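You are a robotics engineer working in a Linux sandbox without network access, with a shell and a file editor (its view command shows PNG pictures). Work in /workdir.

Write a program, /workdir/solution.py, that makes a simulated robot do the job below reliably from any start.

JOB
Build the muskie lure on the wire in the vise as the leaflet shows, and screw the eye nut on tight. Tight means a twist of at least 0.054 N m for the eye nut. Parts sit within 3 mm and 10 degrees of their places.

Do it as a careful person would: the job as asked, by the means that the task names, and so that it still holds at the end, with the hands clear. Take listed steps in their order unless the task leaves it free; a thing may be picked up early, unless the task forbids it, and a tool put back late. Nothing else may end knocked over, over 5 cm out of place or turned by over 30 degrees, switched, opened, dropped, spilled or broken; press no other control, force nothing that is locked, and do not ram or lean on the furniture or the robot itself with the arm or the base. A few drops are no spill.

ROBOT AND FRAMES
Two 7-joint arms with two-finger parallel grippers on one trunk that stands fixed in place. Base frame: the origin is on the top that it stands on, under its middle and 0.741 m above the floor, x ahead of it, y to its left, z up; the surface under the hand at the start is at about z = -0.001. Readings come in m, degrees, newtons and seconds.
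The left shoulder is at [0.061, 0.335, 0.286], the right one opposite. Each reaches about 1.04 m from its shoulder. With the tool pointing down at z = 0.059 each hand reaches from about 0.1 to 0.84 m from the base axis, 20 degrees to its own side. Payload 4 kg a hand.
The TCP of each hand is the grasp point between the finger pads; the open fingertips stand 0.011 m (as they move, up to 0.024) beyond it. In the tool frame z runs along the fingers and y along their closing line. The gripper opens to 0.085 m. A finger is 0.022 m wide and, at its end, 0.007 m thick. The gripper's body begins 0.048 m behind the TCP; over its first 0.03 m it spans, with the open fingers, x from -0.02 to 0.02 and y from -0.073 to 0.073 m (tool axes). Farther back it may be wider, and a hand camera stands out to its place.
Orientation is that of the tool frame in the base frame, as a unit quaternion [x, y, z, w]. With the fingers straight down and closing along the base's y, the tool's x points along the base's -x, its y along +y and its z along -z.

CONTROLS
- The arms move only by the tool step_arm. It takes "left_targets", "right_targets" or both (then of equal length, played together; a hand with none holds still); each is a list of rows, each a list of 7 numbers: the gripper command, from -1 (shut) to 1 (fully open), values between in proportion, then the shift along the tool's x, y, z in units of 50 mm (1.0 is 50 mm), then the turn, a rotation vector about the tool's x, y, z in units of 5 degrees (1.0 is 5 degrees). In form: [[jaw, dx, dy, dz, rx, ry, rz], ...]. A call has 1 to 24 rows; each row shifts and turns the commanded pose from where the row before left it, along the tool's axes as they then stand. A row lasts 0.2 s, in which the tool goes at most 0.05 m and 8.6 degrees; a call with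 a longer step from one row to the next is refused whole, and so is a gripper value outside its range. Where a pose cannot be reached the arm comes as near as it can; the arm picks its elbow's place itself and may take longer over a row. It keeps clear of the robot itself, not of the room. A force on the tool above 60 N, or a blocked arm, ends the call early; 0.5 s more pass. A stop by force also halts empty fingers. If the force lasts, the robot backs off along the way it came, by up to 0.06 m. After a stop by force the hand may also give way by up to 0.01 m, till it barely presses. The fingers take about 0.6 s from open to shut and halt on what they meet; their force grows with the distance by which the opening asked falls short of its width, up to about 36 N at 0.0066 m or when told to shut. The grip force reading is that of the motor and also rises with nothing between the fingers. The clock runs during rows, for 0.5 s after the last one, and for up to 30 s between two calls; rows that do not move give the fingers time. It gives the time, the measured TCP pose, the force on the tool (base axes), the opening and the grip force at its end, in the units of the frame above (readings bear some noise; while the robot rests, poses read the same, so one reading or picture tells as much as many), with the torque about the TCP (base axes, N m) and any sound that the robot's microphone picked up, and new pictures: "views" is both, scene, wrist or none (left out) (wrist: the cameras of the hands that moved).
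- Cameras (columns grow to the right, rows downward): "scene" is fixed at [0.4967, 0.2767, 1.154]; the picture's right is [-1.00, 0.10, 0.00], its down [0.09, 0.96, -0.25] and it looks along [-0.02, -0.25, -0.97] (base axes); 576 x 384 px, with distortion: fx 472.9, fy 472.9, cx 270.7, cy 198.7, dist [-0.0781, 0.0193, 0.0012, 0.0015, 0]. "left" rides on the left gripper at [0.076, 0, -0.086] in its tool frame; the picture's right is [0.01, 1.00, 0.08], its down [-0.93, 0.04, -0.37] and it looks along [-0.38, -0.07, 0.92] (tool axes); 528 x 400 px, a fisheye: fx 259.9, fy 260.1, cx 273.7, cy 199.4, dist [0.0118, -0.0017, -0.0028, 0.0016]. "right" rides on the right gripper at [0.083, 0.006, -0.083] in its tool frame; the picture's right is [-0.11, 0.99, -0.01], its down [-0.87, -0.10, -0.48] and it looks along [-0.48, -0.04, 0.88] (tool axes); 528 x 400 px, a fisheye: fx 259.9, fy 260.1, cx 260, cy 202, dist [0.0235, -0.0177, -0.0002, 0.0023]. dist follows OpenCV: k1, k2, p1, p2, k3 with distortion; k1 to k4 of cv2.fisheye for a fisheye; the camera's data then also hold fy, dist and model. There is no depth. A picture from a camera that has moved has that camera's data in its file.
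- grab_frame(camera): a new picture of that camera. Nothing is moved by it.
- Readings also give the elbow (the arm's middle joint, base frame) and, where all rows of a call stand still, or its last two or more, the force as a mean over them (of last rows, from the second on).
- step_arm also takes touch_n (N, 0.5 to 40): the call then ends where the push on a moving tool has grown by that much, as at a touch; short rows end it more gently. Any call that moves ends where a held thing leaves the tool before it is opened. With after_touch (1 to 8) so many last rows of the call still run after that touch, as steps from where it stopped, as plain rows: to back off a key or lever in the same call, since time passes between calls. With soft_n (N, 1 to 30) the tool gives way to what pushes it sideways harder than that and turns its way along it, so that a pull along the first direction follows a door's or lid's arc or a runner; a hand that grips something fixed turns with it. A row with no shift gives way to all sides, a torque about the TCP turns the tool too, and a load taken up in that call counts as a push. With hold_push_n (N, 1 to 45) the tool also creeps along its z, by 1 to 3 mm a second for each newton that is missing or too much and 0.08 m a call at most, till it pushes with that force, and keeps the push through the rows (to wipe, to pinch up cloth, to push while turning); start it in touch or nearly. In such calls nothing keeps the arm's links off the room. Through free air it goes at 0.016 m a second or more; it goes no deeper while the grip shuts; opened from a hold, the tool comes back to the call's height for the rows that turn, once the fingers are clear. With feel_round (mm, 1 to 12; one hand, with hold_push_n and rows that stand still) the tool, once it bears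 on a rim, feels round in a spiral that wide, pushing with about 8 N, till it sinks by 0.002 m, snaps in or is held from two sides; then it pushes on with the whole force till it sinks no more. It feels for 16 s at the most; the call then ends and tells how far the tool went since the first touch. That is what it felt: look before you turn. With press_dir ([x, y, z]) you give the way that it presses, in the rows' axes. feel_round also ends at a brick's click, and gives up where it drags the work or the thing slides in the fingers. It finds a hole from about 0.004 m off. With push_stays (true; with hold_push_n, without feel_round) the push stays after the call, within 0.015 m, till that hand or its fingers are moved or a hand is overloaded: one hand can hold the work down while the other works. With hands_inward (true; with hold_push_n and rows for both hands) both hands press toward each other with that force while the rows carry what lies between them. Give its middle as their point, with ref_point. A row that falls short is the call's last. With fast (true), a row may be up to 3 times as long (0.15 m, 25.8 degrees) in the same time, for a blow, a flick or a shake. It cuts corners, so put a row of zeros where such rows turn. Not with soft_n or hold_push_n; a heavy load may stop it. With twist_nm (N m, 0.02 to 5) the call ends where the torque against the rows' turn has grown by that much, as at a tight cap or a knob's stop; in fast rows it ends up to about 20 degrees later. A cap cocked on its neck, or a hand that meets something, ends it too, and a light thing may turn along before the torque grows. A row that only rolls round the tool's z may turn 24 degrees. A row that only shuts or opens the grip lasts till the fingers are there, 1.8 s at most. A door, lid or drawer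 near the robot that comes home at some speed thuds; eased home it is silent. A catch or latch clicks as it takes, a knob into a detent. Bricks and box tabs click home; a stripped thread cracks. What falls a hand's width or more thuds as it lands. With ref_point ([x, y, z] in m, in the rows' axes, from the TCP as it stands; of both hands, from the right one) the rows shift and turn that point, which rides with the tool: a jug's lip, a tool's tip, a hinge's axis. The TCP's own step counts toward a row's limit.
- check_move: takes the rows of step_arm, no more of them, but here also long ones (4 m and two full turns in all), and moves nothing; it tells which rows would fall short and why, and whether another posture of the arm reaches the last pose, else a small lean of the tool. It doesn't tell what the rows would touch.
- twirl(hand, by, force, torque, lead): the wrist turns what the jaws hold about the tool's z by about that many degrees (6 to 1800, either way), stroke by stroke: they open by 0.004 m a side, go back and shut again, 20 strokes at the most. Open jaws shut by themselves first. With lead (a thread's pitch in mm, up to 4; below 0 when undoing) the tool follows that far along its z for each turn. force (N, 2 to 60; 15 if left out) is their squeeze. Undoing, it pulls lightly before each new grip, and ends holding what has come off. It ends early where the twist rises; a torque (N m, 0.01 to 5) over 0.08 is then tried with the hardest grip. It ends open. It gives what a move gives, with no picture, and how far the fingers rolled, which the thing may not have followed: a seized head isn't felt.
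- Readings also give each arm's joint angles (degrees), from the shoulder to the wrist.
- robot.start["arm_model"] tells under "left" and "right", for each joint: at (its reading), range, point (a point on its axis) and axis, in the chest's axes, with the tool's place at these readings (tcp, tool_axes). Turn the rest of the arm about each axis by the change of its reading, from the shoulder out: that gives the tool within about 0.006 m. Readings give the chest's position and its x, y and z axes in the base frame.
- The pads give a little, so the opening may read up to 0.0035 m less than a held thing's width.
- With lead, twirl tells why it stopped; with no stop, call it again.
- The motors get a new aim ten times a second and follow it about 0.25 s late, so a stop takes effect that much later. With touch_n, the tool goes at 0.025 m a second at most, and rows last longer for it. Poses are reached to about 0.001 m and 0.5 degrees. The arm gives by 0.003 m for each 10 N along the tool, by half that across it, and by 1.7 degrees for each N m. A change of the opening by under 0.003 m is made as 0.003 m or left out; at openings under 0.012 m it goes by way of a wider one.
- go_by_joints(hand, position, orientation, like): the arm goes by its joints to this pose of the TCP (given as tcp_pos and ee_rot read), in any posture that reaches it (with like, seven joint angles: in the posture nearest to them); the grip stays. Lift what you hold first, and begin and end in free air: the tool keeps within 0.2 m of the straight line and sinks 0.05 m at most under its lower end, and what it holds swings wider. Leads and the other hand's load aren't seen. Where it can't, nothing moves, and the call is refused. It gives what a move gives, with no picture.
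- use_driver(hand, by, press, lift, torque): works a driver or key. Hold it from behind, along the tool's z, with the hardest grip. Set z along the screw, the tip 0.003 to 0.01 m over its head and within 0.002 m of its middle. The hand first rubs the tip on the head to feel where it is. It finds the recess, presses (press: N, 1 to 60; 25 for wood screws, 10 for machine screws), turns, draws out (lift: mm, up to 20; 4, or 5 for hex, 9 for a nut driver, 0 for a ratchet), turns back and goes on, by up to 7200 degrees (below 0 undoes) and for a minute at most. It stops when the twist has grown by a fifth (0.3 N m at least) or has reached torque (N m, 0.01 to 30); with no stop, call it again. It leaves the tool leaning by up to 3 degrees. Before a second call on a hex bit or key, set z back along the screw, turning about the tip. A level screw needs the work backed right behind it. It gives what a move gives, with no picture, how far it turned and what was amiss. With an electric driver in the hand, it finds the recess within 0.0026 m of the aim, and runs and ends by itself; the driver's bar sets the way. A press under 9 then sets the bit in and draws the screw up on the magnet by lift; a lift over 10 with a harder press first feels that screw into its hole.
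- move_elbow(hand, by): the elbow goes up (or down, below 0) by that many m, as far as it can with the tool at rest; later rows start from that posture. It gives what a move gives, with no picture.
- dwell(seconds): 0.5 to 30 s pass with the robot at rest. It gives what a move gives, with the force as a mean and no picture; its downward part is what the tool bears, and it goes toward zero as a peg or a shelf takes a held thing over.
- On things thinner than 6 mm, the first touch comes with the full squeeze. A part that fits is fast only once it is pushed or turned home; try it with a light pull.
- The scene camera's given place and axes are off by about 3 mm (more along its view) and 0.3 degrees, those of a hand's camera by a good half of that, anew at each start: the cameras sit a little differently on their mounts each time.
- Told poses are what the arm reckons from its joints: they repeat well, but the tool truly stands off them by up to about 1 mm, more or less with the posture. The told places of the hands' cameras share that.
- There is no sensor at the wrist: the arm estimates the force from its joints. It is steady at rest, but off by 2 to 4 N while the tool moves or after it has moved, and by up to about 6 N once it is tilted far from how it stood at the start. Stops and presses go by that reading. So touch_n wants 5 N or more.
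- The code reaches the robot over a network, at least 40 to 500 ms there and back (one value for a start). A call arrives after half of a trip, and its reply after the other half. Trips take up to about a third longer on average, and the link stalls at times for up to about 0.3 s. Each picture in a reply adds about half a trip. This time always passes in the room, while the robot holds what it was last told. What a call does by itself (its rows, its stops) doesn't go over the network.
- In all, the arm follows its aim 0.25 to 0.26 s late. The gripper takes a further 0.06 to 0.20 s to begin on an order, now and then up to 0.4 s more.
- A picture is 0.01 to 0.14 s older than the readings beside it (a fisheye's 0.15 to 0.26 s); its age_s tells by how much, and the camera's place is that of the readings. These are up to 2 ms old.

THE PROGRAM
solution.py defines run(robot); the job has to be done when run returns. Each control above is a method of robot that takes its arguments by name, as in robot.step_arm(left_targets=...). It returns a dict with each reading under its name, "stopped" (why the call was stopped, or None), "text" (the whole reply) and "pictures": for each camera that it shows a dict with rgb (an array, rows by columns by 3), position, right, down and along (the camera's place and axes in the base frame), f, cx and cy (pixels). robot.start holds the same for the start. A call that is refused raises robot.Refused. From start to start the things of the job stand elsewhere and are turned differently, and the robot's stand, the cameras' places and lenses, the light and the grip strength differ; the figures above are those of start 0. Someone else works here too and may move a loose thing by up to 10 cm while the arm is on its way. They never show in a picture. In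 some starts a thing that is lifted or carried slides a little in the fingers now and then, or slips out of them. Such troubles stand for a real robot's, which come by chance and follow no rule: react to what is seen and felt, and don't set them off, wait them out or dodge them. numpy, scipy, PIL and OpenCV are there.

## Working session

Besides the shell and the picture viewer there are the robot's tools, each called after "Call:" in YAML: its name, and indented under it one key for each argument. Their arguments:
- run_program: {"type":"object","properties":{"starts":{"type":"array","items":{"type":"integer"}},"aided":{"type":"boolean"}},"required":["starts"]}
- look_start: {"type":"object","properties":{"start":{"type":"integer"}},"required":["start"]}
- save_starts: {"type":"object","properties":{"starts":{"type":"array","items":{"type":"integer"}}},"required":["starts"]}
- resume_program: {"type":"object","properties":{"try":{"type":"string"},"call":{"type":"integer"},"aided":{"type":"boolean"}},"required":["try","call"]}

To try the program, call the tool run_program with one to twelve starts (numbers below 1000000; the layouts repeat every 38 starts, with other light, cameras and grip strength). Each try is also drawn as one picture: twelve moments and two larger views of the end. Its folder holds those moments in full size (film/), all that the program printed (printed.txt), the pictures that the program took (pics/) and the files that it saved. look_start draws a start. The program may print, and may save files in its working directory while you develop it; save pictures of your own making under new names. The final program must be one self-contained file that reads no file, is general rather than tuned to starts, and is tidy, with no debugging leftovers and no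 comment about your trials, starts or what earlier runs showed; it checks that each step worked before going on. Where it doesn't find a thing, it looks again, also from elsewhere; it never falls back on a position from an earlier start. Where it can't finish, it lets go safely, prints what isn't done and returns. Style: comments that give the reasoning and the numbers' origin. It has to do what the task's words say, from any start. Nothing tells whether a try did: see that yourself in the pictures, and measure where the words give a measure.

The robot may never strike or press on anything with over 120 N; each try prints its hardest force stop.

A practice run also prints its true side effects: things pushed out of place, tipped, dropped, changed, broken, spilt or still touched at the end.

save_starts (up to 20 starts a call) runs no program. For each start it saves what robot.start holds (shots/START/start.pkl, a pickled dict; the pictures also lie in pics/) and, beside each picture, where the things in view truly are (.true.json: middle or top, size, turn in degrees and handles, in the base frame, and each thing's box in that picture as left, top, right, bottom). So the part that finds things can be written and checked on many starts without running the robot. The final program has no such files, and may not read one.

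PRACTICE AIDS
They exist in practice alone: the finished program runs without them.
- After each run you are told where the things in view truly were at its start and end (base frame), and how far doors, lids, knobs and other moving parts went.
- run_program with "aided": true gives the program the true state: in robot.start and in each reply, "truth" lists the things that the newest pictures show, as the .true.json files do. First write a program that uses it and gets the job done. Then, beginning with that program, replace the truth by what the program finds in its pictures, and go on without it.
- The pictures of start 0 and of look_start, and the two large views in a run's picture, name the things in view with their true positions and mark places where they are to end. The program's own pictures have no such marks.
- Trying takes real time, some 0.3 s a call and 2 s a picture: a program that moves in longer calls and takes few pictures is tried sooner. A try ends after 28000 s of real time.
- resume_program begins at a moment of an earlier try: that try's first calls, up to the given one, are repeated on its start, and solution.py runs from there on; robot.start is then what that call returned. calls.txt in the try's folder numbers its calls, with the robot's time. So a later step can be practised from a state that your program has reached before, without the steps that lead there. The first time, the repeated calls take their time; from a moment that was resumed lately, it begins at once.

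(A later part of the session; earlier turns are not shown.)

Call:
run_program:
  starts: [42,43,44,47,48,49,50,51,52,53,54]
  aided: true

```text
start 42: the program ran to its end; ended at 123 s after 65 calls; force stops 0; side effects: none; picture: runs/022_start42/film.png
truly, at the start (base frame, m): green bead middle [0.611, -0.293, 0.003], turned 111.0 degrees; small copper propeller middle [0.338, -0.16, 0.002], turned 131.0 degrees; brass bead middle [0.061, -0.159, 0.014], turned 15.0 degrees; spotted lure body middle [0.228, -0.025, 0.029], turned -4.0 degrees; brass bead middle [0.494, -0.07, 0.001], turned -174.0 degrees; lure head middle [0.251, -0.223, 0.01], turned 104.0 degrees; large steel propeller middle [0.413, -0.097, 0.002], turned -90.0 degrees; eye nut middle [0.349, -0.061, 0.001], turned -79.0 degrees; lure leaflet middle [0.59, 0.059, 0.133], turned -7.0 degrees
truly, at the end (base frame, m): green bead middle [0.611, -0.293, 0.003], turned 111.0 degrees; small copper propeller middle [0.338, -0.16, 0.002], turned 131.0 degrees; brass bead middle [0.061, -0.159, 0.014], turned 15.0 degrees; spotted lure body middle [0.228, -0.025, 0.029], turned -4.0 degrees; brass bead middle [0.494, -0.07, 0.001], turned -174.0 degrees; lure head middle [0.251, -0.223, 0.01], turned 104.0 degrees; peg board middle [0.537, -0.177, 0.016], turned 35.0 degrees; peg board middle [0.128, -0.185, 0.006], turned -4.0 degrees; lure leaflet middle [0.59, 0.059, 0.133], turned -7.0 degrees
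truly, parts that move: end porch window turns from 0 (shut) to 80 (open) degrees: 0 at the start, 0 to 0 on the way, 0 at the end
survey 91 size 0.939 table -0.0066 vise [ 0.2921 -0.1795] 167.3

start 43: the program ran to its end; ended at 131 s after 66 calls; force stops 0; side effects: none; picture: runs/022_start43/film.png
truly, at the start (base frame, m): green bead middle [0.595, 0.234, 0.021], turned -47.0 degrees; small copper propeller middle [0.282, -0.239, 0.005], turned -7.0 degrees; brass bead middle [0.447, -0.001, 0.005], turned -173.0 degrees; spotted lure body middle [0.576, 0.198, 0.052], turned -42.0 degrees; brass bead middle [0.313, 0.133, 0.005], turned 128.0 degrees; lure head middle [0.344, -0.009, 0.018], turned -167.0 degrees; large steel propeller middle [0.438, -0.076, 0.005], turned 133.0 degrees; eye nut middle [0.135, 0.057, 0.004], turned -152.0 degrees; lure leaflet middle [0.396, 0.493, 0.124], turned 38.0 degrees; peg board middle [0.521, 0.22, 0.021], turned 3.0 degrees; peg board middle [0.191, -0.056, 0.011], turned 32.0 degrees
truly, at the end (base frame, m): green bead middle [0.595, 0.234, 0.021], turned -47.0 degrees; small copper propeller middle [0.282, -0.239, 0.005], turned -7.0 degrees; brass bead middle [0.447, -0.001, 0.005], turned -173.0 degrees; spotted lure body middle [0.576, 0.198, 0.052], turned -42.0 degrees; brass bead middle [0.313, 0.133, 0.005], turned 128.0 degrees; large steel propeller middle [0.438, -0.076, 0.005], turned 133.0 degrees; eye nut middle [0.135, 0.057, 0.004], turned -152.0 degrees; peg board middle [0.521, 0.22, 0.021], turned 3.0 degrees
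truly, parts that move: end porch window turns from 0 (shut) to 80 (open) degrees: 0 at the start, 0 to 0 on the way, 0 at the end
survey 91 size 1.071 table -0.0031 vise [0.3803 0.037 ] 31.7

start 44: the program ran to its end; ended at 118 s after 64 calls; force stops 0; side effects: none; picture: runs/022_start44/film.png
truly, at the start (base frame, m): green bead middle [0.64, -0.107, 0.0], turned 10.0 degrees; small copper propeller middle [0.999, -0.07, -0.001], turned -110.0 degrees; spotted lure body middle [0.629, 0.119, 0.029], turned 90.0 degrees; lure head middle [0.712, 0.0, 0.008], turned -93.0 degrees; large steel propeller middle [0.396, 0.003, 0.014], turned -172.0 degrees; eye nut middle [0.553, -0.118, -0.002], turned 83.0 degrees; lure leaflet middle [0.411, -0.302, 0.12], turned 163.0 degrees; peg board middle [0.408, 0.036, 0.015], turned -173.0 degrees
truly, at the end (base frame, m): green bead middle [0.64, -0.107, 0.0], turned 10.0 degrees; small copper propeller middle [0.999, -0.07, -0.001], turned -110.0 degrees; brass bead middle [0.683, 0.051, -0.002], turned -92.0 degrees; spotted lure body middle [0.629, 0.119, 0.029], turned 90.0 degrees; brass bead middle [0.584, -0.043, -0.002], turned -115.0 degrees; lure head middle [0.712, 0.0, 0.008], turned -93.0 degrees; large steel propeller middle [0.396, 0.003, 0.014], turned -172.0 degrees; eye nut middle [0.553, -0.118, -0.002], turned 83.0 degrees; lure leaflet middle [0.411, -0.302, 0.12], turned 163.0 degrees; peg board middle [0.408, 0.036, 0.015], turned -173.0 degrees; peg board middle [0.841, -0.058, 0.004], turned 156.0 degrees
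survey 82 size 1.036 table -0.0110 vise [0.6238 0.014 ] 170.5

start 47: the program ran to its end; ended at 151 s after 75 calls; force stops 0; side effects: none; picture: runs/022_start47/film.png
truly, at the start (base frame, m): green bead middle [0.378, -0.12, 0.018], turned 14.0 degrees; small copper propeller middle [0.419, 0.147, 0.003], turned -103.0 degrees; brass bead middle [0.156, 0.162, 0.003], turned 47.0 degrees; spotted lure body middle [0.244, 0.067, 0.033], turned 135.0 degrees; brass bead middle [0.266, -0.087, 0.017], turned -162.0 degrees; lure head middle [0.375, 0.401, 0.027], turned -64.0 degrees; large steel propeller middle [0.353, 0.17, 0.003], turned -130.0 degrees; eye nut middle [0.398, 0.077, 0.002], turned -159.0 degrees; lure leaflet middle [0.538, -0.209, 0.128], turned -103.0 degrees; peg board middle [0.308, -0.126, 0.018], turned -104.0 degrees
truly, at the end (base frame, m): green bead middle [0.378, -0.12, 0.018], turned 14.0 degrees; small copper propeller middle [0.419, 0.147, 0.003], turned -103.0 degrees; brass bead middle [0.156, 0.162, 0.003], turned 47.0 degrees; spotted lure body middle [0.244, 0.067, 0.033], turned 135.0 degrees; brass bead middle [0.266, -0.087, 0.017], turned -162.0 degrees; lure head middle [0.375, 0.401, 0.027], turned -64.0 degrees; large steel propeller middle [0.353, 0.17, 0.003], turned -130.0 degrees; eye nut middle [0.398, 0.077, 0.002], turned -159.0 degrees; peg board middle [0.336, 0.345, 0.008], turned -57.0 degrees; peg board middle [0.308, -0.126, 0.018], turned -104.0 degrees
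survey 104 size 1.012 table -0.0038 vise [0.2947 0.1097] 77.1

start 48: the program ran to its end; ended at 167 s after 73 calls; force stops 0; side effects: none; picture: runs/022_start48/film.png
truly, at the start (base frame, m): green bead middle [0.587, -0.449, -0.001], turned 41.0 degrees; small copper propeller middle [0.194, -0.117, -0.002], turned -163.0 degrees; brass bead middle [0.37, -0.331, -0.003], turned 15.0 degrees; spotted lure body middle [0.346, -0.137, 0.026], turned 153.0 degrees; brass bead middle [0.456, -0.263, -0.003], turned 168.0 degrees; lure head middle [0.169, -0.192, 0.007], turned 17.0 degrees; large steel propeller middle [0.355, -0.254, -0.002], turned 140.0 degrees; eye nut middle [0.314, -0.119, -0.003], turned -26.0 degrees
truly, at the end (base frame, m): green bead middle [0.587, -0.449, -0.001], turned 41.0 degrees; small copper propeller middle [0.194, -0.117, -0.002], turned -163.0 degrees; brass bead middle [0.37, -0.331, -0.003], turned 15.0 degrees; spotted lure body middle [0.346, -0.137, 0.026], turned 153.0 degrees; brass bead middle [0.456, -0.263, -0.003], turned 168.0 degrees; lure head middle [0.169, -0.192, 0.007], turned 17.0 degrees; large steel propeller middle [0.355, -0.254, -0.002], turned 140.0 degrees; eye nut middle [0.314, -0.119, -0.003], turned -26.0 degrees; peg board middle [0.575, -0.312, 0.012], turned -33.0 degrees; peg board middle [0.259, -0.016, 0.003], turned -40.0 degrees; lure leaflet middle [0.788, -0.216, 0.118], turned -35.0 degrees
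survey 119 size 0.963 table -0.0087 vise [ 0.3887 -0.2122] 146.7

start 49: the program ran to its end; ended at 115 s after 68 calls; force stops 0; side effects: none; picture: runs/022_start49/film.png
truly, at the start (base frame, m): green bead middle [0.514, -0.039, 0.0], turned 102.0 degrees; small copper propeller middle [0.642, 0.083, 0.009], turned -155.0 degrees; brass bead middle [0.693, 0.115, 0.008], turned 92.0 degrees; spotted lure body middle [0.518, 0.152, 0.028], turned 86.0 degrees; brass bead middle [0.567, 0.13, -0.002], turned 16.0 degrees; lure head middle [0.922, 0.197, 0.022], turned -172.0 degrees; large steel propeller middle [0.612, -0.028, -0.001], turned 18.0 degrees; eye nut middle [0.721, 0.064, -0.002], turned 163.0 degrees; lure leaflet middle [0.414, -0.275, 0.128], turned 161.0 degrees
truly, at the end (base frame, m): green bead middle [0.514, -0.039, 0.0], turned 102.0 degrees; small copper propeller middle [0.642, 0.083, 0.009], turned -155.0 degrees; brass bead middle [0.693, 0.115, 0.008], turned 92.0 degrees; spotted lure body middle [0.518, 0.152, 0.028], turned 86.0 degrees; brass bead middle [0.567, 0.13, -0.002], turned 16.0 degrees; lure head middle [0.922, 0.197, 0.022], turned -172.0 degrees; large steel propeller middle [0.612, -0.028, -0.001], turned 18.0 degrees; eye nut middle [0.721, 0.064, -0.002], turned 163.0 degrees; peg board middle [0.38, 0.098, 0.014], turned 173.0 degrees; lure leaflet middle [0.414, -0.275, 0.128], turned 161.0 degrees; peg board middle [0.866, 0.137, 0.004], turned -163.0 degrees
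survey 77 size 0.980 table -0.0045 vise [0.6695 0.1086] -2.5

start 50: the program ran to its end; ended at 132 s after 71 calls; force stops 0; side effects: none; picture: runs/022_start50/film.png
truly, at the start (base frame, m): green bead middle [0.419, 0.041, 0.002], turned 143.0 degrees; small copper propeller middle [0.212, 0.128, 0.001], turned 118.0 degrees; brass bead middle [0.253, 0.441, 0.0], turned 174.0 degrees; spotted lure body middle [0.172, -0.092, 0.029], turned 58.0 degrees; brass bead middle [0.397, 0.086, 0.0], turned 45.0 degrees; lure head middle [0.381, 0.352, 0.009], turned 99.0 degrees; large steel propeller middle [0.202, -0.209, 0.001], turned 103.0 degrees; eye nut middle [0.181, 0.352, 0.0], turned 93.0 degrees; peg board middle [0.279, 0.273, 0.006], turned -80.0 degrees; lure leaflet middle [0.568, -0.209, 0.121], turned -64.0 degrees; peg board middle [0.314, -0.158, 0.015], turned -82.0 degrees
truly, at the end (base frame, m): green bead middle [0.419, 0.041, 0.002], turned 143.0 degrees; small copper propeller middle [0.212, 0.128, 0.001], turned 118.0 degrees; brass bead middle [0.253, 0.441, 0.0], turned 174.0 degrees; spotted lure body middle [0.172, -0.092, 0.029], turned 58.0 degrees; brass bead middle [0.397, 0.086, 0.0], turned 45.0 degrees; lure head middle [0.381, 0.352, 0.009], turned 99.0 degrees; large steel propeller middle [0.202, -0.209, 0.001], turned 103.0 degrees; eye nut middle [0.181, 0.352, 0.0], turned 93.0 degrees; peg board middle [0.314, -0.158, 0.015], turned -82.0 degrees; lure leaflet middle [0.568, -0.209, 0.121], turned -64.0 degrees
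survey 87 size 0.968 table -0.0070 vise [0.2668 0.047 ] 97.8

start 51: the program ran to its end; ended at 130 s after 68 calls; force stops 0; side effects: none; picture: runs/022_start51/film.png
truly, at the start (base frame, m): green bead middle [0.469, 0.083, 0.0], turned 14.0 degrees; small copper propeller middle [0.091, -0.046, -0.001], turned -95.0 degrees; brass bead middle [0.239, -0.216, -0.001], turned -166.0 degrees; spotted lure body middle [0.684, -0.079, 0.026], turned -150.0 degrees; lure head middle [0.33, 0.044, 0.007], turned 132.0 degrees; large steel propeller middle [0.535, 0.112, -0.001], turned 76.0 degrees; eye nut middle [0.165, 0.091, -0.001], turned 168.0 degrees
truly, at the end (base frame, m): green bead middle [0.469, 0.083, 0.0], turned 14.0 degrees; small copper propeller middle [0.091, -0.046, -0.001], turned -95.0 degrees; brass bead middle [0.239, -0.216, -0.001], turned -166.0 degrees; spotted lure body middle [0.684, -0.079, 0.026], turned -150.0 degrees; brass bead middle [0.391, 0.023, -0.001], turned 50.0 degrees; lure head middle [0.33, 0.044, 0.007], turned 132.0 degrees; large steel propeller middle [0.535, 0.112, -0.001], turned 76.0 degrees; eye nut middle [0.165, 0.091, -0.001], turned 168.0 degrees; peg board middle [0.562, -0.029, 0.013], turned -2.0 degrees; peg board middle [0.219, -0.022, 0.004], turned 3.0 degrees
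truly, parts that move: end porch window turns from 0 (shut) to 80 (open) degrees: 0 at the start, 0 to 0 on the way, 0 at the end
survey 93 size 0.928 table -0.0071 vise [ 0.3691 -0.0532] 0.1

start 52: the program ran to its end; ended at 134 s after 67 calls; force stops 0; side effects: none; picture: runs/022_start52/film.png
truly, at the start (base frame, m): green bead middle [0.692, 0.161, 0.005], turned 82.0 degrees; small copper propeller middle [0.15, -0.167, 0.004], turned -157.0 degrees; brass bead middle [0.279, -0.018, 0.004], turned -35.0 degrees; spotted lure body middle [0.396, -0.081, 0.032], turned -106.0 degrees; brass bead middle [0.354, 0.091, 0.004], turned -34.0 degrees; lure head middle [0.151, 0.03, 0.026], turned 73.0 degrees; large steel propeller middle [0.58, -0.061, 0.004], turned 14.0 degrees; eye nut middle [0.479, -0.083, 0.003], turned -137.0 degrees; lure leaflet middle [0.488, 0.408, 0.138], turned 5.0 degrees; peg board middle [0.19, 0.09, 0.009], turned -21.0 degrees
truly, at the end (base frame, m): green bead middle [0.692, 0.161, 0.005], turned 82.0 degrees; small copper propeller middle [0.15, -0.167, 0.004], turned -157.0 degrees; brass bead middle [0.279, -0.018, 0.004], turned -35.0 degrees; spotted lure body middle [0.396, -0.081, 0.032], turned -106.0 degrees; brass bead middle [0.354, 0.091, 0.004], turned -34.0 degrees; lure head middle [0.151, 0.03, 0.026], turned 73.0 degrees; large steel propeller middle [0.58, -0.061, 0.004], turned 14.0 degrees; eye nut middle [0.479, -0.083, 0.003], turned -137.0 degrees; peg board middle [0.547, 0.086, 0.018], turned 0.0 degrees; peg board middle [0.19, 0.09, 0.009], turned -21.0 degrees
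truly, parts that move: end porch window turns from 0 (shut) to 80 (open) degrees: 0 at the start, 0 to 0 on the way, 0 at the end
survey 95 size 0.954 table -0.0023 vise [ 0.3898 -0.0149] 12.4

start 53: the program ran to its end; ended at 116 s after 62 calls; force stops 0; side effects: none; picture: runs/022_start53/film.png
truly, at the start (base frame, m): green bead middle [0.568, 0.044, 0.007], turned 84.0 degrees; small copper propeller middle [1.019, 0.22, 0.006], turned 119.0 degrees; brass bead middle [0.655, 0.337, 0.005], turned -29.0 degrees; spotted lure body middle [0.55, 0.276, 0.034], turned -164.0 degrees; lure head middle [0.591, 0.139, 0.014], turned 17.0 degrees; large steel propeller middle [0.708, 0.086, 0.006], turned 19.0 degrees; eye nut middle [0.768, 0.35, 0.005], turned 74.0 degrees; lure leaflet middle [0.363, -0.175, 0.129], turned -174.0 degrees; peg board middle [0.433, 0.079, 0.02], turned -124.0 degrees
truly, at the end (base frame, m): green bead middle [0.568, 0.044, 0.007], turned 84.0 degrees; small copper propeller middle [1.019, 0.22, 0.006], turned 119.0 degrees; brass bead middle [0.655, 0.337, 0.005], turned -29.0 degrees; spotted lure body middle [0.55, 0.276, 0.034], turned -164.0 degrees; brass bead middle [0.636, 0.075, 0.005], turned 154.0 degrees; lure head middle [0.591, 0.139, 0.014], turned 17.0 degrees; large steel propeller middle [0.708, 0.086, 0.006], turned 19.0 degrees; eye nut middle [0.768, 0.35, 0.005], turned 74.0 degrees; peg board middle [0.433, 0.079, 0.02], turned -124.0 degrees; lure leaflet middle [0.363, -0.175, 0.129], turned -174.0 degrees
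survey 73 size 0.977 table -0.0012 vise [0.6405 0.1998] 14.8

start 54: the program ran to its end; ended at 138 s after 70 calls; force stops 0; side effects: none; picture: runs/022_start54/film.png
truly, at the start (base frame, m): small copper propeller middle [0.399, -0.106, 0.004], turned -2.0 degrees; brass bead middle [0.41, 0.12, 0.003], turned 167.0 degrees; spotted lure body middle [0.414, 0.041, 0.031], turned -30.0 degrees; lure head middle [0.489, -0.001, 0.012], turned -175.0 degrees; large steel propeller middle [0.445, -0.167, 0.004], turned 153.0 degrees; eye nut middle [0.249, -0.024, 0.016], turned 2.0 degrees; peg board middle [0.279, -0.041, 0.008], turned -41.0 degrees
truly, at the end (base frame, m): green bead middle [0.756, 0.127, 0.005], turned -85.0 degrees; small copper propeller middle [0.399, -0.106, 0.004], turned -2.0 degrees; brass bead middle [0.41, 0.12, 0.003], turned 167.0 degrees; spotted lure body middle [0.414, 0.041, 0.031], turned -30.0 degrees; brass bead middle [0.501, -0.114, 0.003], turned -141.0 degrees; lure head middle [0.489, -0.001, 0.012], turned -175.0 degrees; large steel propeller middle [0.445, -0.167, 0.004], turned 153.0 degrees; eye nut middle [0.249, -0.024, 0.016], turned 2.0 degrees; peg board middle [0.279, -0.041, 0.008], turned -41.0 degrees; peg board middle [0.635, 0.027, 0.018], turned -53.0 degrees
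survey 98 size 0.921 table -0.0027 vise [ 0.4453 -0.0535] 2.0
```

Call:
run_program:
  starts: [55,56,57,58,59,60,61,62,63,64,65]
  aided: true

```text
start 55: the program ran to its end; ended at 131 s after 71 calls; force stops 0; side effects: none; picture: runs/023_start55/film.png
truly, at the start (base frame, m): green bead middle [0.026, -0.186, 0.004], turned 115.0 degrees; small copper propeller middle [0.119, 0.195, 0.003], turned -127.0 degrees; brass bead middle [0.187, 0.005, 0.002], turned 74.0 degrees; spotted lure body middle [0.082, -0.154, 0.047], turned -87.0 degrees; brass bead middle [0.217, -0.028, 0.002], turned 1.0 degrees; lure head middle [0.447, 0.218, 0.012], turned -24.0 degrees; large steel propeller middle [0.085, 0.073, 0.003], turned 114.0 degrees; eye nut middle [0.165, 0.139, 0.002], turned -55.0 degrees; lure leaflet middle [0.345, -0.339, 0.139], turned -145.0 degrees; peg board middle [0.344, 0.25, 0.008], turned -126.0 degrees
truly, at the end (base frame, m): green bead middle [0.026, -0.186, 0.004], turned 115.0 degrees; small copper propeller middle [0.119, 0.195, 0.003], turned -127.0 degrees; brass bead middle [0.187, 0.005, 0.002], turned 74.0 degrees; spotted lure body middle [0.082, -0.154, 0.047], turned -87.0 degrees; brass bead middle [0.217, -0.028, 0.002], turned 1.0 degrees; lure head middle [0.447, 0.218, 0.012], turned -24.0 degrees; large steel propeller middle [0.085, 0.073, 0.003], turned 114.0 degrees; eye nut middle [0.165, 0.139, 0.002], turned -55.0 degrees; peg board middle [0.344, 0.25, 0.008], turned -126.0 degrees; yellow enamel can middle [0.828, 0.201, 0.026], turned -73.0 degrees; peg board middle [0.127, -0.134, 0.018], turned -126.0 degrees
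survey 92 size 1.024 table -0.0042 vise [0.203  0.0921] 53.6

start 56: the program ran to its end; ended at 164 s after 72 calls; force stops 0; side effects: none; picture: runs/023_start56/film.png
truly, at the start (base frame, m): green bead middle [0.299, 0.069, -0.001], turned -79.0 degrees; small copper propeller middle [0.35, 0.081, -0.002], turned 150.0 degrees; brass bead middle [0.345, -0.119, -0.003], turned 28.0 degrees; spotted lure body middle [0.328, 0.134, 0.026], turned 175.0 degrees; brass bead middle [0.378, 0.017, 0.007], turned -52.0 degrees; lure head middle [0.2, 0.1, 0.007], turned -46.0 degrees; large steel propeller middle [0.519, -0.058, -0.002], turned 91.0 degrees; eye nut middle [0.21, -0.125, 0.011], turned 36.0 degrees; peg board middle [0.578, 0.063, 0.012], turned -55.0 degrees; lure leaflet middle [0.673, 0.314, 0.132], turned 2.0 degrees
truly, at the end (base frame, m): green bead middle [0.299, 0.069, -0.001], turned -79.0 degrees; small copper propeller middle [0.35, 0.081, -0.002], turned 150.0 degrees; brass bead middle [0.345, -0.119, -0.003], turned 28.0 degrees; spotted lure body middle [0.328, 0.134, 0.026], turned 175.0 degrees; brass bead middle [0.378, 0.017, 0.007], turned -52.0 degrees; lure head middle [0.2, 0.1, 0.007], turned -46.0 degrees; large steel propeller middle [0.519, -0.058, -0.002], turned 91.0 degrees; eye nut middle [0.21, -0.125, 0.011], turned 36.0 degrees; peg board middle [0.578, 0.063, 0.012], turned -55.0 degrees; peg board middle [0.168, -0.129, 0.003], turned 9.0 degrees
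survey 117 size 0.972 table -0.0084 vise [ 0.3537 -0.0028] 9.2

start 57: the program ran to its end; ended at 168 s after 77 calls; force stops 0; side effects: none; picture: runs/023_start57/film.png
truly, at the start (base frame, m): green bead middle [0.22, -0.372, 0.0], turned -13.0 degrees; small copper propeller middle [0.247, -0.022, -0.001], turned -20.0 degrees; brass bead middle [-0.001, 0.198, -0.002], turned 177.0 degrees; spotted lure body middle [0.248, 0.065, 0.029], turned -100.0 degrees; brass bead middle [0.176, -0.25, -0.002], turned 118.0 degrees; lure head middle [0.266, -0.124, 0.023], turned -141.0 degrees; large steel propeller middle [0.112, 0.18, 0.013], turned 110.0 degrees; eye nut middle [0.107, -0.074, 0.0], turned -178.0 degrees; lure leaflet middle [0.581, -0.154, 0.126], turned -70.0 degrees; peg board middle [0.301, -0.176, 0.004], turned -70.0 degrees
truly, at the end (base frame, m): green bead middle [0.22, -0.372, 0.0], turned -13.0 degrees; small copper propeller middle [0.247, -0.022, -0.001], turned -20.0 degrees; brass bead middle [-0.001, 0.198, -0.002], turned 177.0 degrees; spotted lure body middle [0.248, 0.065, 0.029], turned -100.0 degrees; brass bead middle [0.176, -0.25, -0.002], turned 118.0 degrees; lure head middle [0.266, -0.124, 0.023], turned -141.0 degrees; large steel propeller middle [0.112, 0.18, 0.013], turned 110.0 degrees; eye nut middle [0.107, -0.074, 0.0], turned -178.0 degrees; peg board middle [0.132, 0.183, 0.014], turned -81.0 degrees; peg board middle [0.301, -0.176, 0.004], turned -70.0 degrees; lure leaflet middle [0.581, -0.154, 0.126], turned -70.0 degrees
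truly, parts that move: end porch window turns from 0 (shut) to 80 (open) degrees: 0 at the start, 0 to 0 on the way, 0 at the end
survey 119 size 1.038 table -0.0091 vise [ 0.1432 -0.0444] 98.8

start 58: the program ran to its end; ended at 140 s after 68 calls; force stops 0; side effects: none; picture: runs/023_start58/film.png
truly, at the start (base frame, m): green bead middle [0.3, 0.179, -0.001], turned 121.0 degrees; small copper propeller middle [0.349, 0.066, -0.002], turned -54.0 degrees; brass bead middle [0.411, 0.143, -0.002], turned 99.0 degrees; spotted lure body middle [0.481, 0.433, 0.028], turned -113.0 degrees; brass bead middle [0.282, 0.229, -0.002], turned 15.0 degrees; lure head middle [0.206, -0.16, 0.022], turned 175.0 degrees; large steel propeller middle [0.251, 0.328, -0.002], turned 48.0 degrees; eye nut middle [0.181, 0.107, -0.003], turned -121.0 degrees; peg board middle [0.415, 0.296, 0.014], turned 46.0 degrees; peg board middle [0.237, -0.143, 0.003], turned 67.0 degrees
truly, at the end (base frame, m): green bead middle [0.3, 0.179, -0.001], turned 121.0 degrees; small copper propeller middle [0.349, 0.066, -0.002], turned -54.0 degrees; brass bead middle [0.411, 0.143, -0.002], turned 99.0 degrees; spotted lure body middle [0.481, 0.433, 0.028], turned -113.0 degrees; brass bead middle [0.282, 0.229, -0.002], turned 15.0 degrees; lure head middle [0.206, -0.16, 0.022], turned 175.0 degrees; large steel propeller middle [0.251, 0.328, -0.002], turned 48.0 degrees; peg board middle [0.415, 0.296, 0.014], turned 46.0 degrees
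survey 94 size 1.029 table -0.0093 vise [0.2847 0.1312] 46.1

start 59: the program ran to its end; ended at 156 s after 74 calls; force stops 0; side effects: none; picture: runs/023_start59/film.png
truly, at the start (base frame, m): green bead middle [0.331, -0.052, 0.011], turned 165.0 degrees; small copper propeller middle [0.013, 0.195, -0.004], turned -145.0 degrees; brass bead middle [0.431, 0.356, -0.004], turned 135.0 degrees; spotted lure body middle [0.291, -0.127, 0.039], turned -95.0 degrees; brass bead middle [0.271, 0.1, 0.006], turned 168.0 degrees; lure head middle [0.132, 0.125, 0.005], turned -42.0 degrees; large steel propeller middle [0.361, -0.161, 0.01], turned -117.0 degrees; eye nut middle [0.301, 0.233, -0.004], turned 32.0 degrees; lure leaflet middle [0.55, -0.021, 0.122], turned -79.0 degrees; peg board middle [0.334, -0.073, 0.011], turned -102.0 degrees
truly, at the end (base frame, m): green bead middle [0.331, -0.052, 0.011], turned 165.0 degrees; small copper propeller middle [0.013, 0.195, -0.004], turned -145.0 degrees; brass bead middle [0.431, 0.356, -0.004], turned 135.0 degrees; spotted lure body middle [0.291, -0.127, 0.039], turned -95.0 degrees; brass bead middle [0.271, 0.1, 0.006], turned 168.0 degrees; lure head middle [0.132, 0.125, 0.005], turned -42.0 degrees; large steel propeller middle [0.361, -0.161, 0.01], turned -117.0 degrees; eye nut middle [0.301, 0.233, -0.004], turned 32.0 degrees; peg board middle [0.334, -0.073, 0.011], turned -102.0 degrees; lure leaflet middle [0.55, -0.021, 0.122], turned -79.0 degrees
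survey 100 size 0.980 table -0.0101 vise [0.2431 0.1302] 92.2

start 60: the program ran to its end; ended at 127 s after 67 calls; force stops 0; side effects: none; picture: runs/023_start60/film.png
truly, at the start (base frame, m): green bead middle [0.523, 0.263, 0.013], turned 168.0 degrees; small copper propeller middle [0.066, 0.124, -0.003], turned -131.0 degrees; brass bead middle [0.242, -0.195, -0.003], turned 10.0 degrees; spotted lure body middle [0.45, 0.222, 0.043], turned 37.0 degrees; brass bead middle [0.296, 0.063, -0.003], turned 8.0 degrees; lure head middle [0.337, 0.106, 0.007], turned 166.0 degrees; large steel propeller middle [0.61, 0.092, -0.003], turned -52.0 degrees; eye nut middle [0.412, -0.004, -0.003], turned -12.0 degrees; lure leaflet middle [0.436, 0.444, 0.134], turned 31.0 degrees; peg board middle [0.534, 0.218, 0.013], turned 52.0 degrees
truly, at the end (base frame, m): green bead middle [0.523, 0.263, 0.013], turned 168.0 degrees; small copper propeller middle [0.066, 0.124, -0.003], turned -131.0 degrees; brass bead middle [0.242, -0.195, -0.003], turned 10.0 degrees; spotted lure body middle [0.45, 0.222, 0.043], turned 37.0 degrees; brass bead middle [0.296, 0.063, -0.003], turned 8.0 degrees; lure head middle [0.337, 0.106, 0.007], turned 166.0 degrees; large steel propeller middle [0.61, 0.092, -0.003], turned -52.0 degrees; eye nut middle [0.412, -0.004, -0.003], turned -12.0 degrees; peg board middle [0.534, 0.218, 0.013], turned 52.0 degrees
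truly, parts that move: end porch window turns from 0 (shut) to 80 (open) degrees: 0 at the start, 0 to 0 on the way, 0 at the end
survey 89 size 1.059 table -0.0102 vise [0.3755 0.0337] 36.8

start 61: the program ran to its end; ended at 128 s after 68 calls; force stops 0; side effects: none; picture: runs/023_start61/film.png
truly, at the start (base frame, m): green bead middle [0.472, -0.012, 0.002], turned -179.0 degrees; small copper propeller middle [0.746, 0.379, 0.001], turned 86.0 degrees; brass bead middle [0.536, 0.247, 0.0], turned 68.0 degrees; spotted lure body middle [0.544, 0.008, 0.028], turned -75.0 degrees; brass bead middle [0.457, 0.231, 0.0], turned -101.0 degrees; lure head middle [0.75, 0.04, 0.009], turned -169.0 degrees; large steel propeller middle [0.608, 0.006, 0.001], turned -41.0 degrees; eye nut middle [0.569, 0.167, 0.004], turned 51.0 degrees; lure leaflet middle [0.414, -0.203, 0.121], turned -173.0 degrees; peg board middle [0.411, 0.078, 0.015], turned -142.0 degrees
truly, at the end (base frame, m): green bead middle [0.472, -0.012, 0.002], turned -179.0 degrees; small copper propeller middle [0.746, 0.379, 0.001], turned 86.0 degrees; brass bead middle [0.536, 0.247, 0.0], turned 68.0 degrees; spotted lure body middle [0.544, 0.008, 0.028], turned -75.0 degrees; brass bead middle [0.457, 0.231, 0.0], turned -101.0 degrees; lure head middle [0.75, 0.04, 0.009], turned -169.0 degrees; large steel propeller middle [0.608, 0.006, 0.001], turned -41.0 degrees; eye nut middle [0.569, 0.167, 0.004], turned 51.0 degrees; lure leaflet middle [0.414, -0.203, 0.121], turned -173.0 degrees; peg board middle [0.411, 0.078, 0.015], turned -142.0 degrees
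survey 88 size 0.947 table -0.0060 vise [0.6111 0.1598] 10.3

start 62: the program ran to its end; ended at 137 s after 71 calls; force stops 0; side effects: none; picture: runs/023_start62/film.png
truly, at the start (base frame, m): green bead middle [0.228, -0.056, -0.001], turned -53.0 degrees; small copper propeller middle [0.212, -0.234, -0.002], turned -123.0 degrees; brass bead middle [0.153, -0.297, -0.003], turned -16.0 degrees; spotted lure body middle [0.239, 0.063, 0.04], turned -140.0 degrees; brass bead middle [0.073, 0.166, -0.003], turned -134.0 degrees; lure head middle [0.409, -0.211, 0.006], turned -160.0 degrees; large steel propeller middle [0.336, -0.052, -0.002], turned 10.0 degrees; eye nut middle [0.318, -0.16, -0.003], turned -148.0 degrees
truly, at the end (base frame, m): green bead middle [0.228, -0.056, -0.001], turned -53.0 degrees; small copper propeller middle [0.212, -0.234, -0.002], turned -123.0 degrees; brass bead middle [0.153, -0.297, -0.003], turned -16.0 degrees; spotted lure body middle [0.239, 0.063, 0.04], turned -140.0 degrees; brass bead middle [0.073, 0.166, -0.003], turned -134.0 degrees; lure head middle [0.409, -0.211, 0.006], turned -160.0 degrees; large steel propeller middle [0.336, -0.052, -0.002], turned 10.0 degrees; eye nut middle [0.318, -0.16, -0.003], turned -148.0 degrees; peg board middle [0.384, -0.346, 0.003], turned 136.0 degrees; peg board middle [0.15, 0.067, 0.012], turned 137.0 degrees
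survey 95 size 0.966 table -0.0088 vise [ 0.216  -0.1373] 135.8

start 63: the program ran to its end; ended at 150 s after 71 calls; force stops 0; side effects: none; picture: runs/023_start63/film.png
truly, at the start (base frame, m): green bead middle [0.17, -0.383, 0.003], turned 2.0 degrees; small copper propeller middle [0.15, 0.027, 0.001], turned 115.0 degrees; brass bead middle [0.169, -0.042, 0.001], turned -79.0 degrees; spotted lure body middle [0.379, -0.17, 0.032], turned 156.0 degrees; brass bead middle [0.335, -0.218, 0.001], turned 152.0 degrees; lure head middle [0.313, -0.082, 0.01], turned -103.0 degrees; large steel propeller middle [0.406, -0.088, 0.001], turned 122.0 degrees; eye nut middle [0.385, 0.122, 0.016], turned -7.0 degrees; lure leaflet middle [0.449, -0.445, 0.127], turned -95.0 degrees; peg board middle [0.396, 0.126, 0.007], turned -93.0 degrees
truly, at the end (base frame, m): green bead middle [0.17, -0.383, 0.003], turned 2.0 degrees; small copper propeller middle [0.15, 0.027, 0.001], turned 115.0 degrees; brass bead middle [0.169, -0.042, 0.001], turned -79.0 degrees; spotted lure body middle [0.379, -0.17, 0.032], turned 156.0 degrees; brass bead middle [0.335, -0.218, 0.001], turned 152.0 degrees; lure head middle [0.313, -0.082, 0.01], turned -103.0 degrees; large steel propeller middle [0.406, -0.088, 0.001], turned 122.0 degrees; eye nut middle [0.385, 0.122, 0.016], turned -7.0 degrees; peg board middle [0.396, 0.126, 0.007], turned -93.0 degrees; yellow enamel can middle [0.838, 0.343, 0.021], turned -34.0 degrees
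survey 106 size 1.059 table -0.0059 vise [ 0.2424 -0.0658] 80.2

start 64: the program ran to its end; ended at 161 s after 76 calls; force stops 0; side effects: none; picture: runs/023_start64/film.png
truly, at the start (base frame, m): green bead middle [0.105, -0.059, 0.005], turned -20.0 degrees; small copper propeller middle [0.222, 0.367, 0.004], turned 83.0 degrees; brass bead middle [0.034, 0.061, 0.004], turned -5.0 degrees; spotted lure body middle [0.309, -0.314, 0.032], turned 145.0 degrees; brass bead middle [0.08, -0.146, 0.004], turned -24.0 degrees; lure head middle [0.384, 0.277, 0.026], turned 133.0 degrees; large steel propeller middle [0.194, 0.145, 0.004], turned 166.0 degrees; eye nut middle [0.371, 0.167, 0.017], turned -113.0 degrees; peg board middle [0.368, 0.226, 0.009], turned -94.0 degrees; lure leaflet middle [0.583, -0.258, 0.142], turned -76.0 degrees; peg board middle [0.267, -0.132, 0.019], turned -121.0 degrees
truly, at the end (base frame, m): small copper propeller middle [0.222, 0.367, 0.004], turned 83.0 degrees; brass bead middle [0.034, 0.061, 0.004], turned -5.0 degrees; spotted lure body middle [0.309, -0.314, 0.032], turned 145.0 degrees; brass bead middle [0.08, -0.146, 0.004], turned -24.0 degrees; lure head middle [0.384, 0.277, 0.026], turned 133.0 degrees; large steel propeller middle [0.194, 0.145, 0.004], turned 166.0 degrees; eye nut middle [0.371, 0.167, 0.017], turned -113.0 degrees; peg board middle [0.368, 0.226, 0.009], turned -94.0 degrees; peg board middle [0.267, -0.132, 0.019], turned -121.0 degrees; lure leaflet middle [0.583, -0.258, 0.142], turned -76.0 degrees
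survey 118 size 0.949 table -0.0024 vise [0.2314 0.0305] 86.5

start 65: the program ran to its end; ended at 128 s after 66 calls; force stops 0; side effects: none; picture: runs/023_start65/film.png
truly, at the start (base frame, m): green bead middle [0.433, -0.171, 0.001], turned -123.0 degrees; small copper propeller middle [0.147, 0.034, 0.013], turned 98.0 degrees; brass bead middle [0.336, 0.019, -0.001], turned 22.0 degrees; spotted lure body middle [0.737, 0.022, 0.027], turned 17.0 degrees; brass bead middle [0.528, -0.046, 0.012], turned -110.0 degrees; lure head middle [0.42, 0.081, 0.008], turned -162.0 degrees; large steel propeller middle [0.531, 0.161, 0.0], turned 75.0 degrees; eye nut middle [0.158, -0.152, -0.001], turned 139.0 degrees; peg board middle [0.202, 0.035, 0.005], turned 11.0 degrees; lure leaflet middle [0.464, 0.366, 0.119], turned 18.0 degrees; peg board middle [0.569, -0.079, 0.014], turned 24.0 degrees
truly, at the end (base frame, m): green bead middle [0.433, -0.171, 0.001], turned -123.0 degrees; small copper propeller middle [0.147, 0.034, 0.013], turned 98.0 degrees; brass bead middle [0.336, 0.019, -0.001], turned 22.0 degrees; spotted lure body middle [0.737, 0.022, 0.027], turned 17.0 degrees; brass bead middle [0.528, -0.046, 0.012], turned -110.0 degrees; lure head middle [0.42, 0.081, 0.008], turned -162.0 degrees; large steel propeller middle [0.531, 0.161, 0.0], turned 75.0 degrees; eye nut middle [0.158, -0.152, -0.001], turned 139.0 degrees; peg board middle [0.569, -0.079, 0.014], turned 24.0 degrees; lure leaflet middle [0.464, 0.366, 0.119], turned 18.0 degrees; peg board middle [0.202, 0.035, 0.005], turned 11.0 degrees
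survey 93 size 0.925 table -0.0065 vise [ 0.3981 -0.0266] 12.5
```

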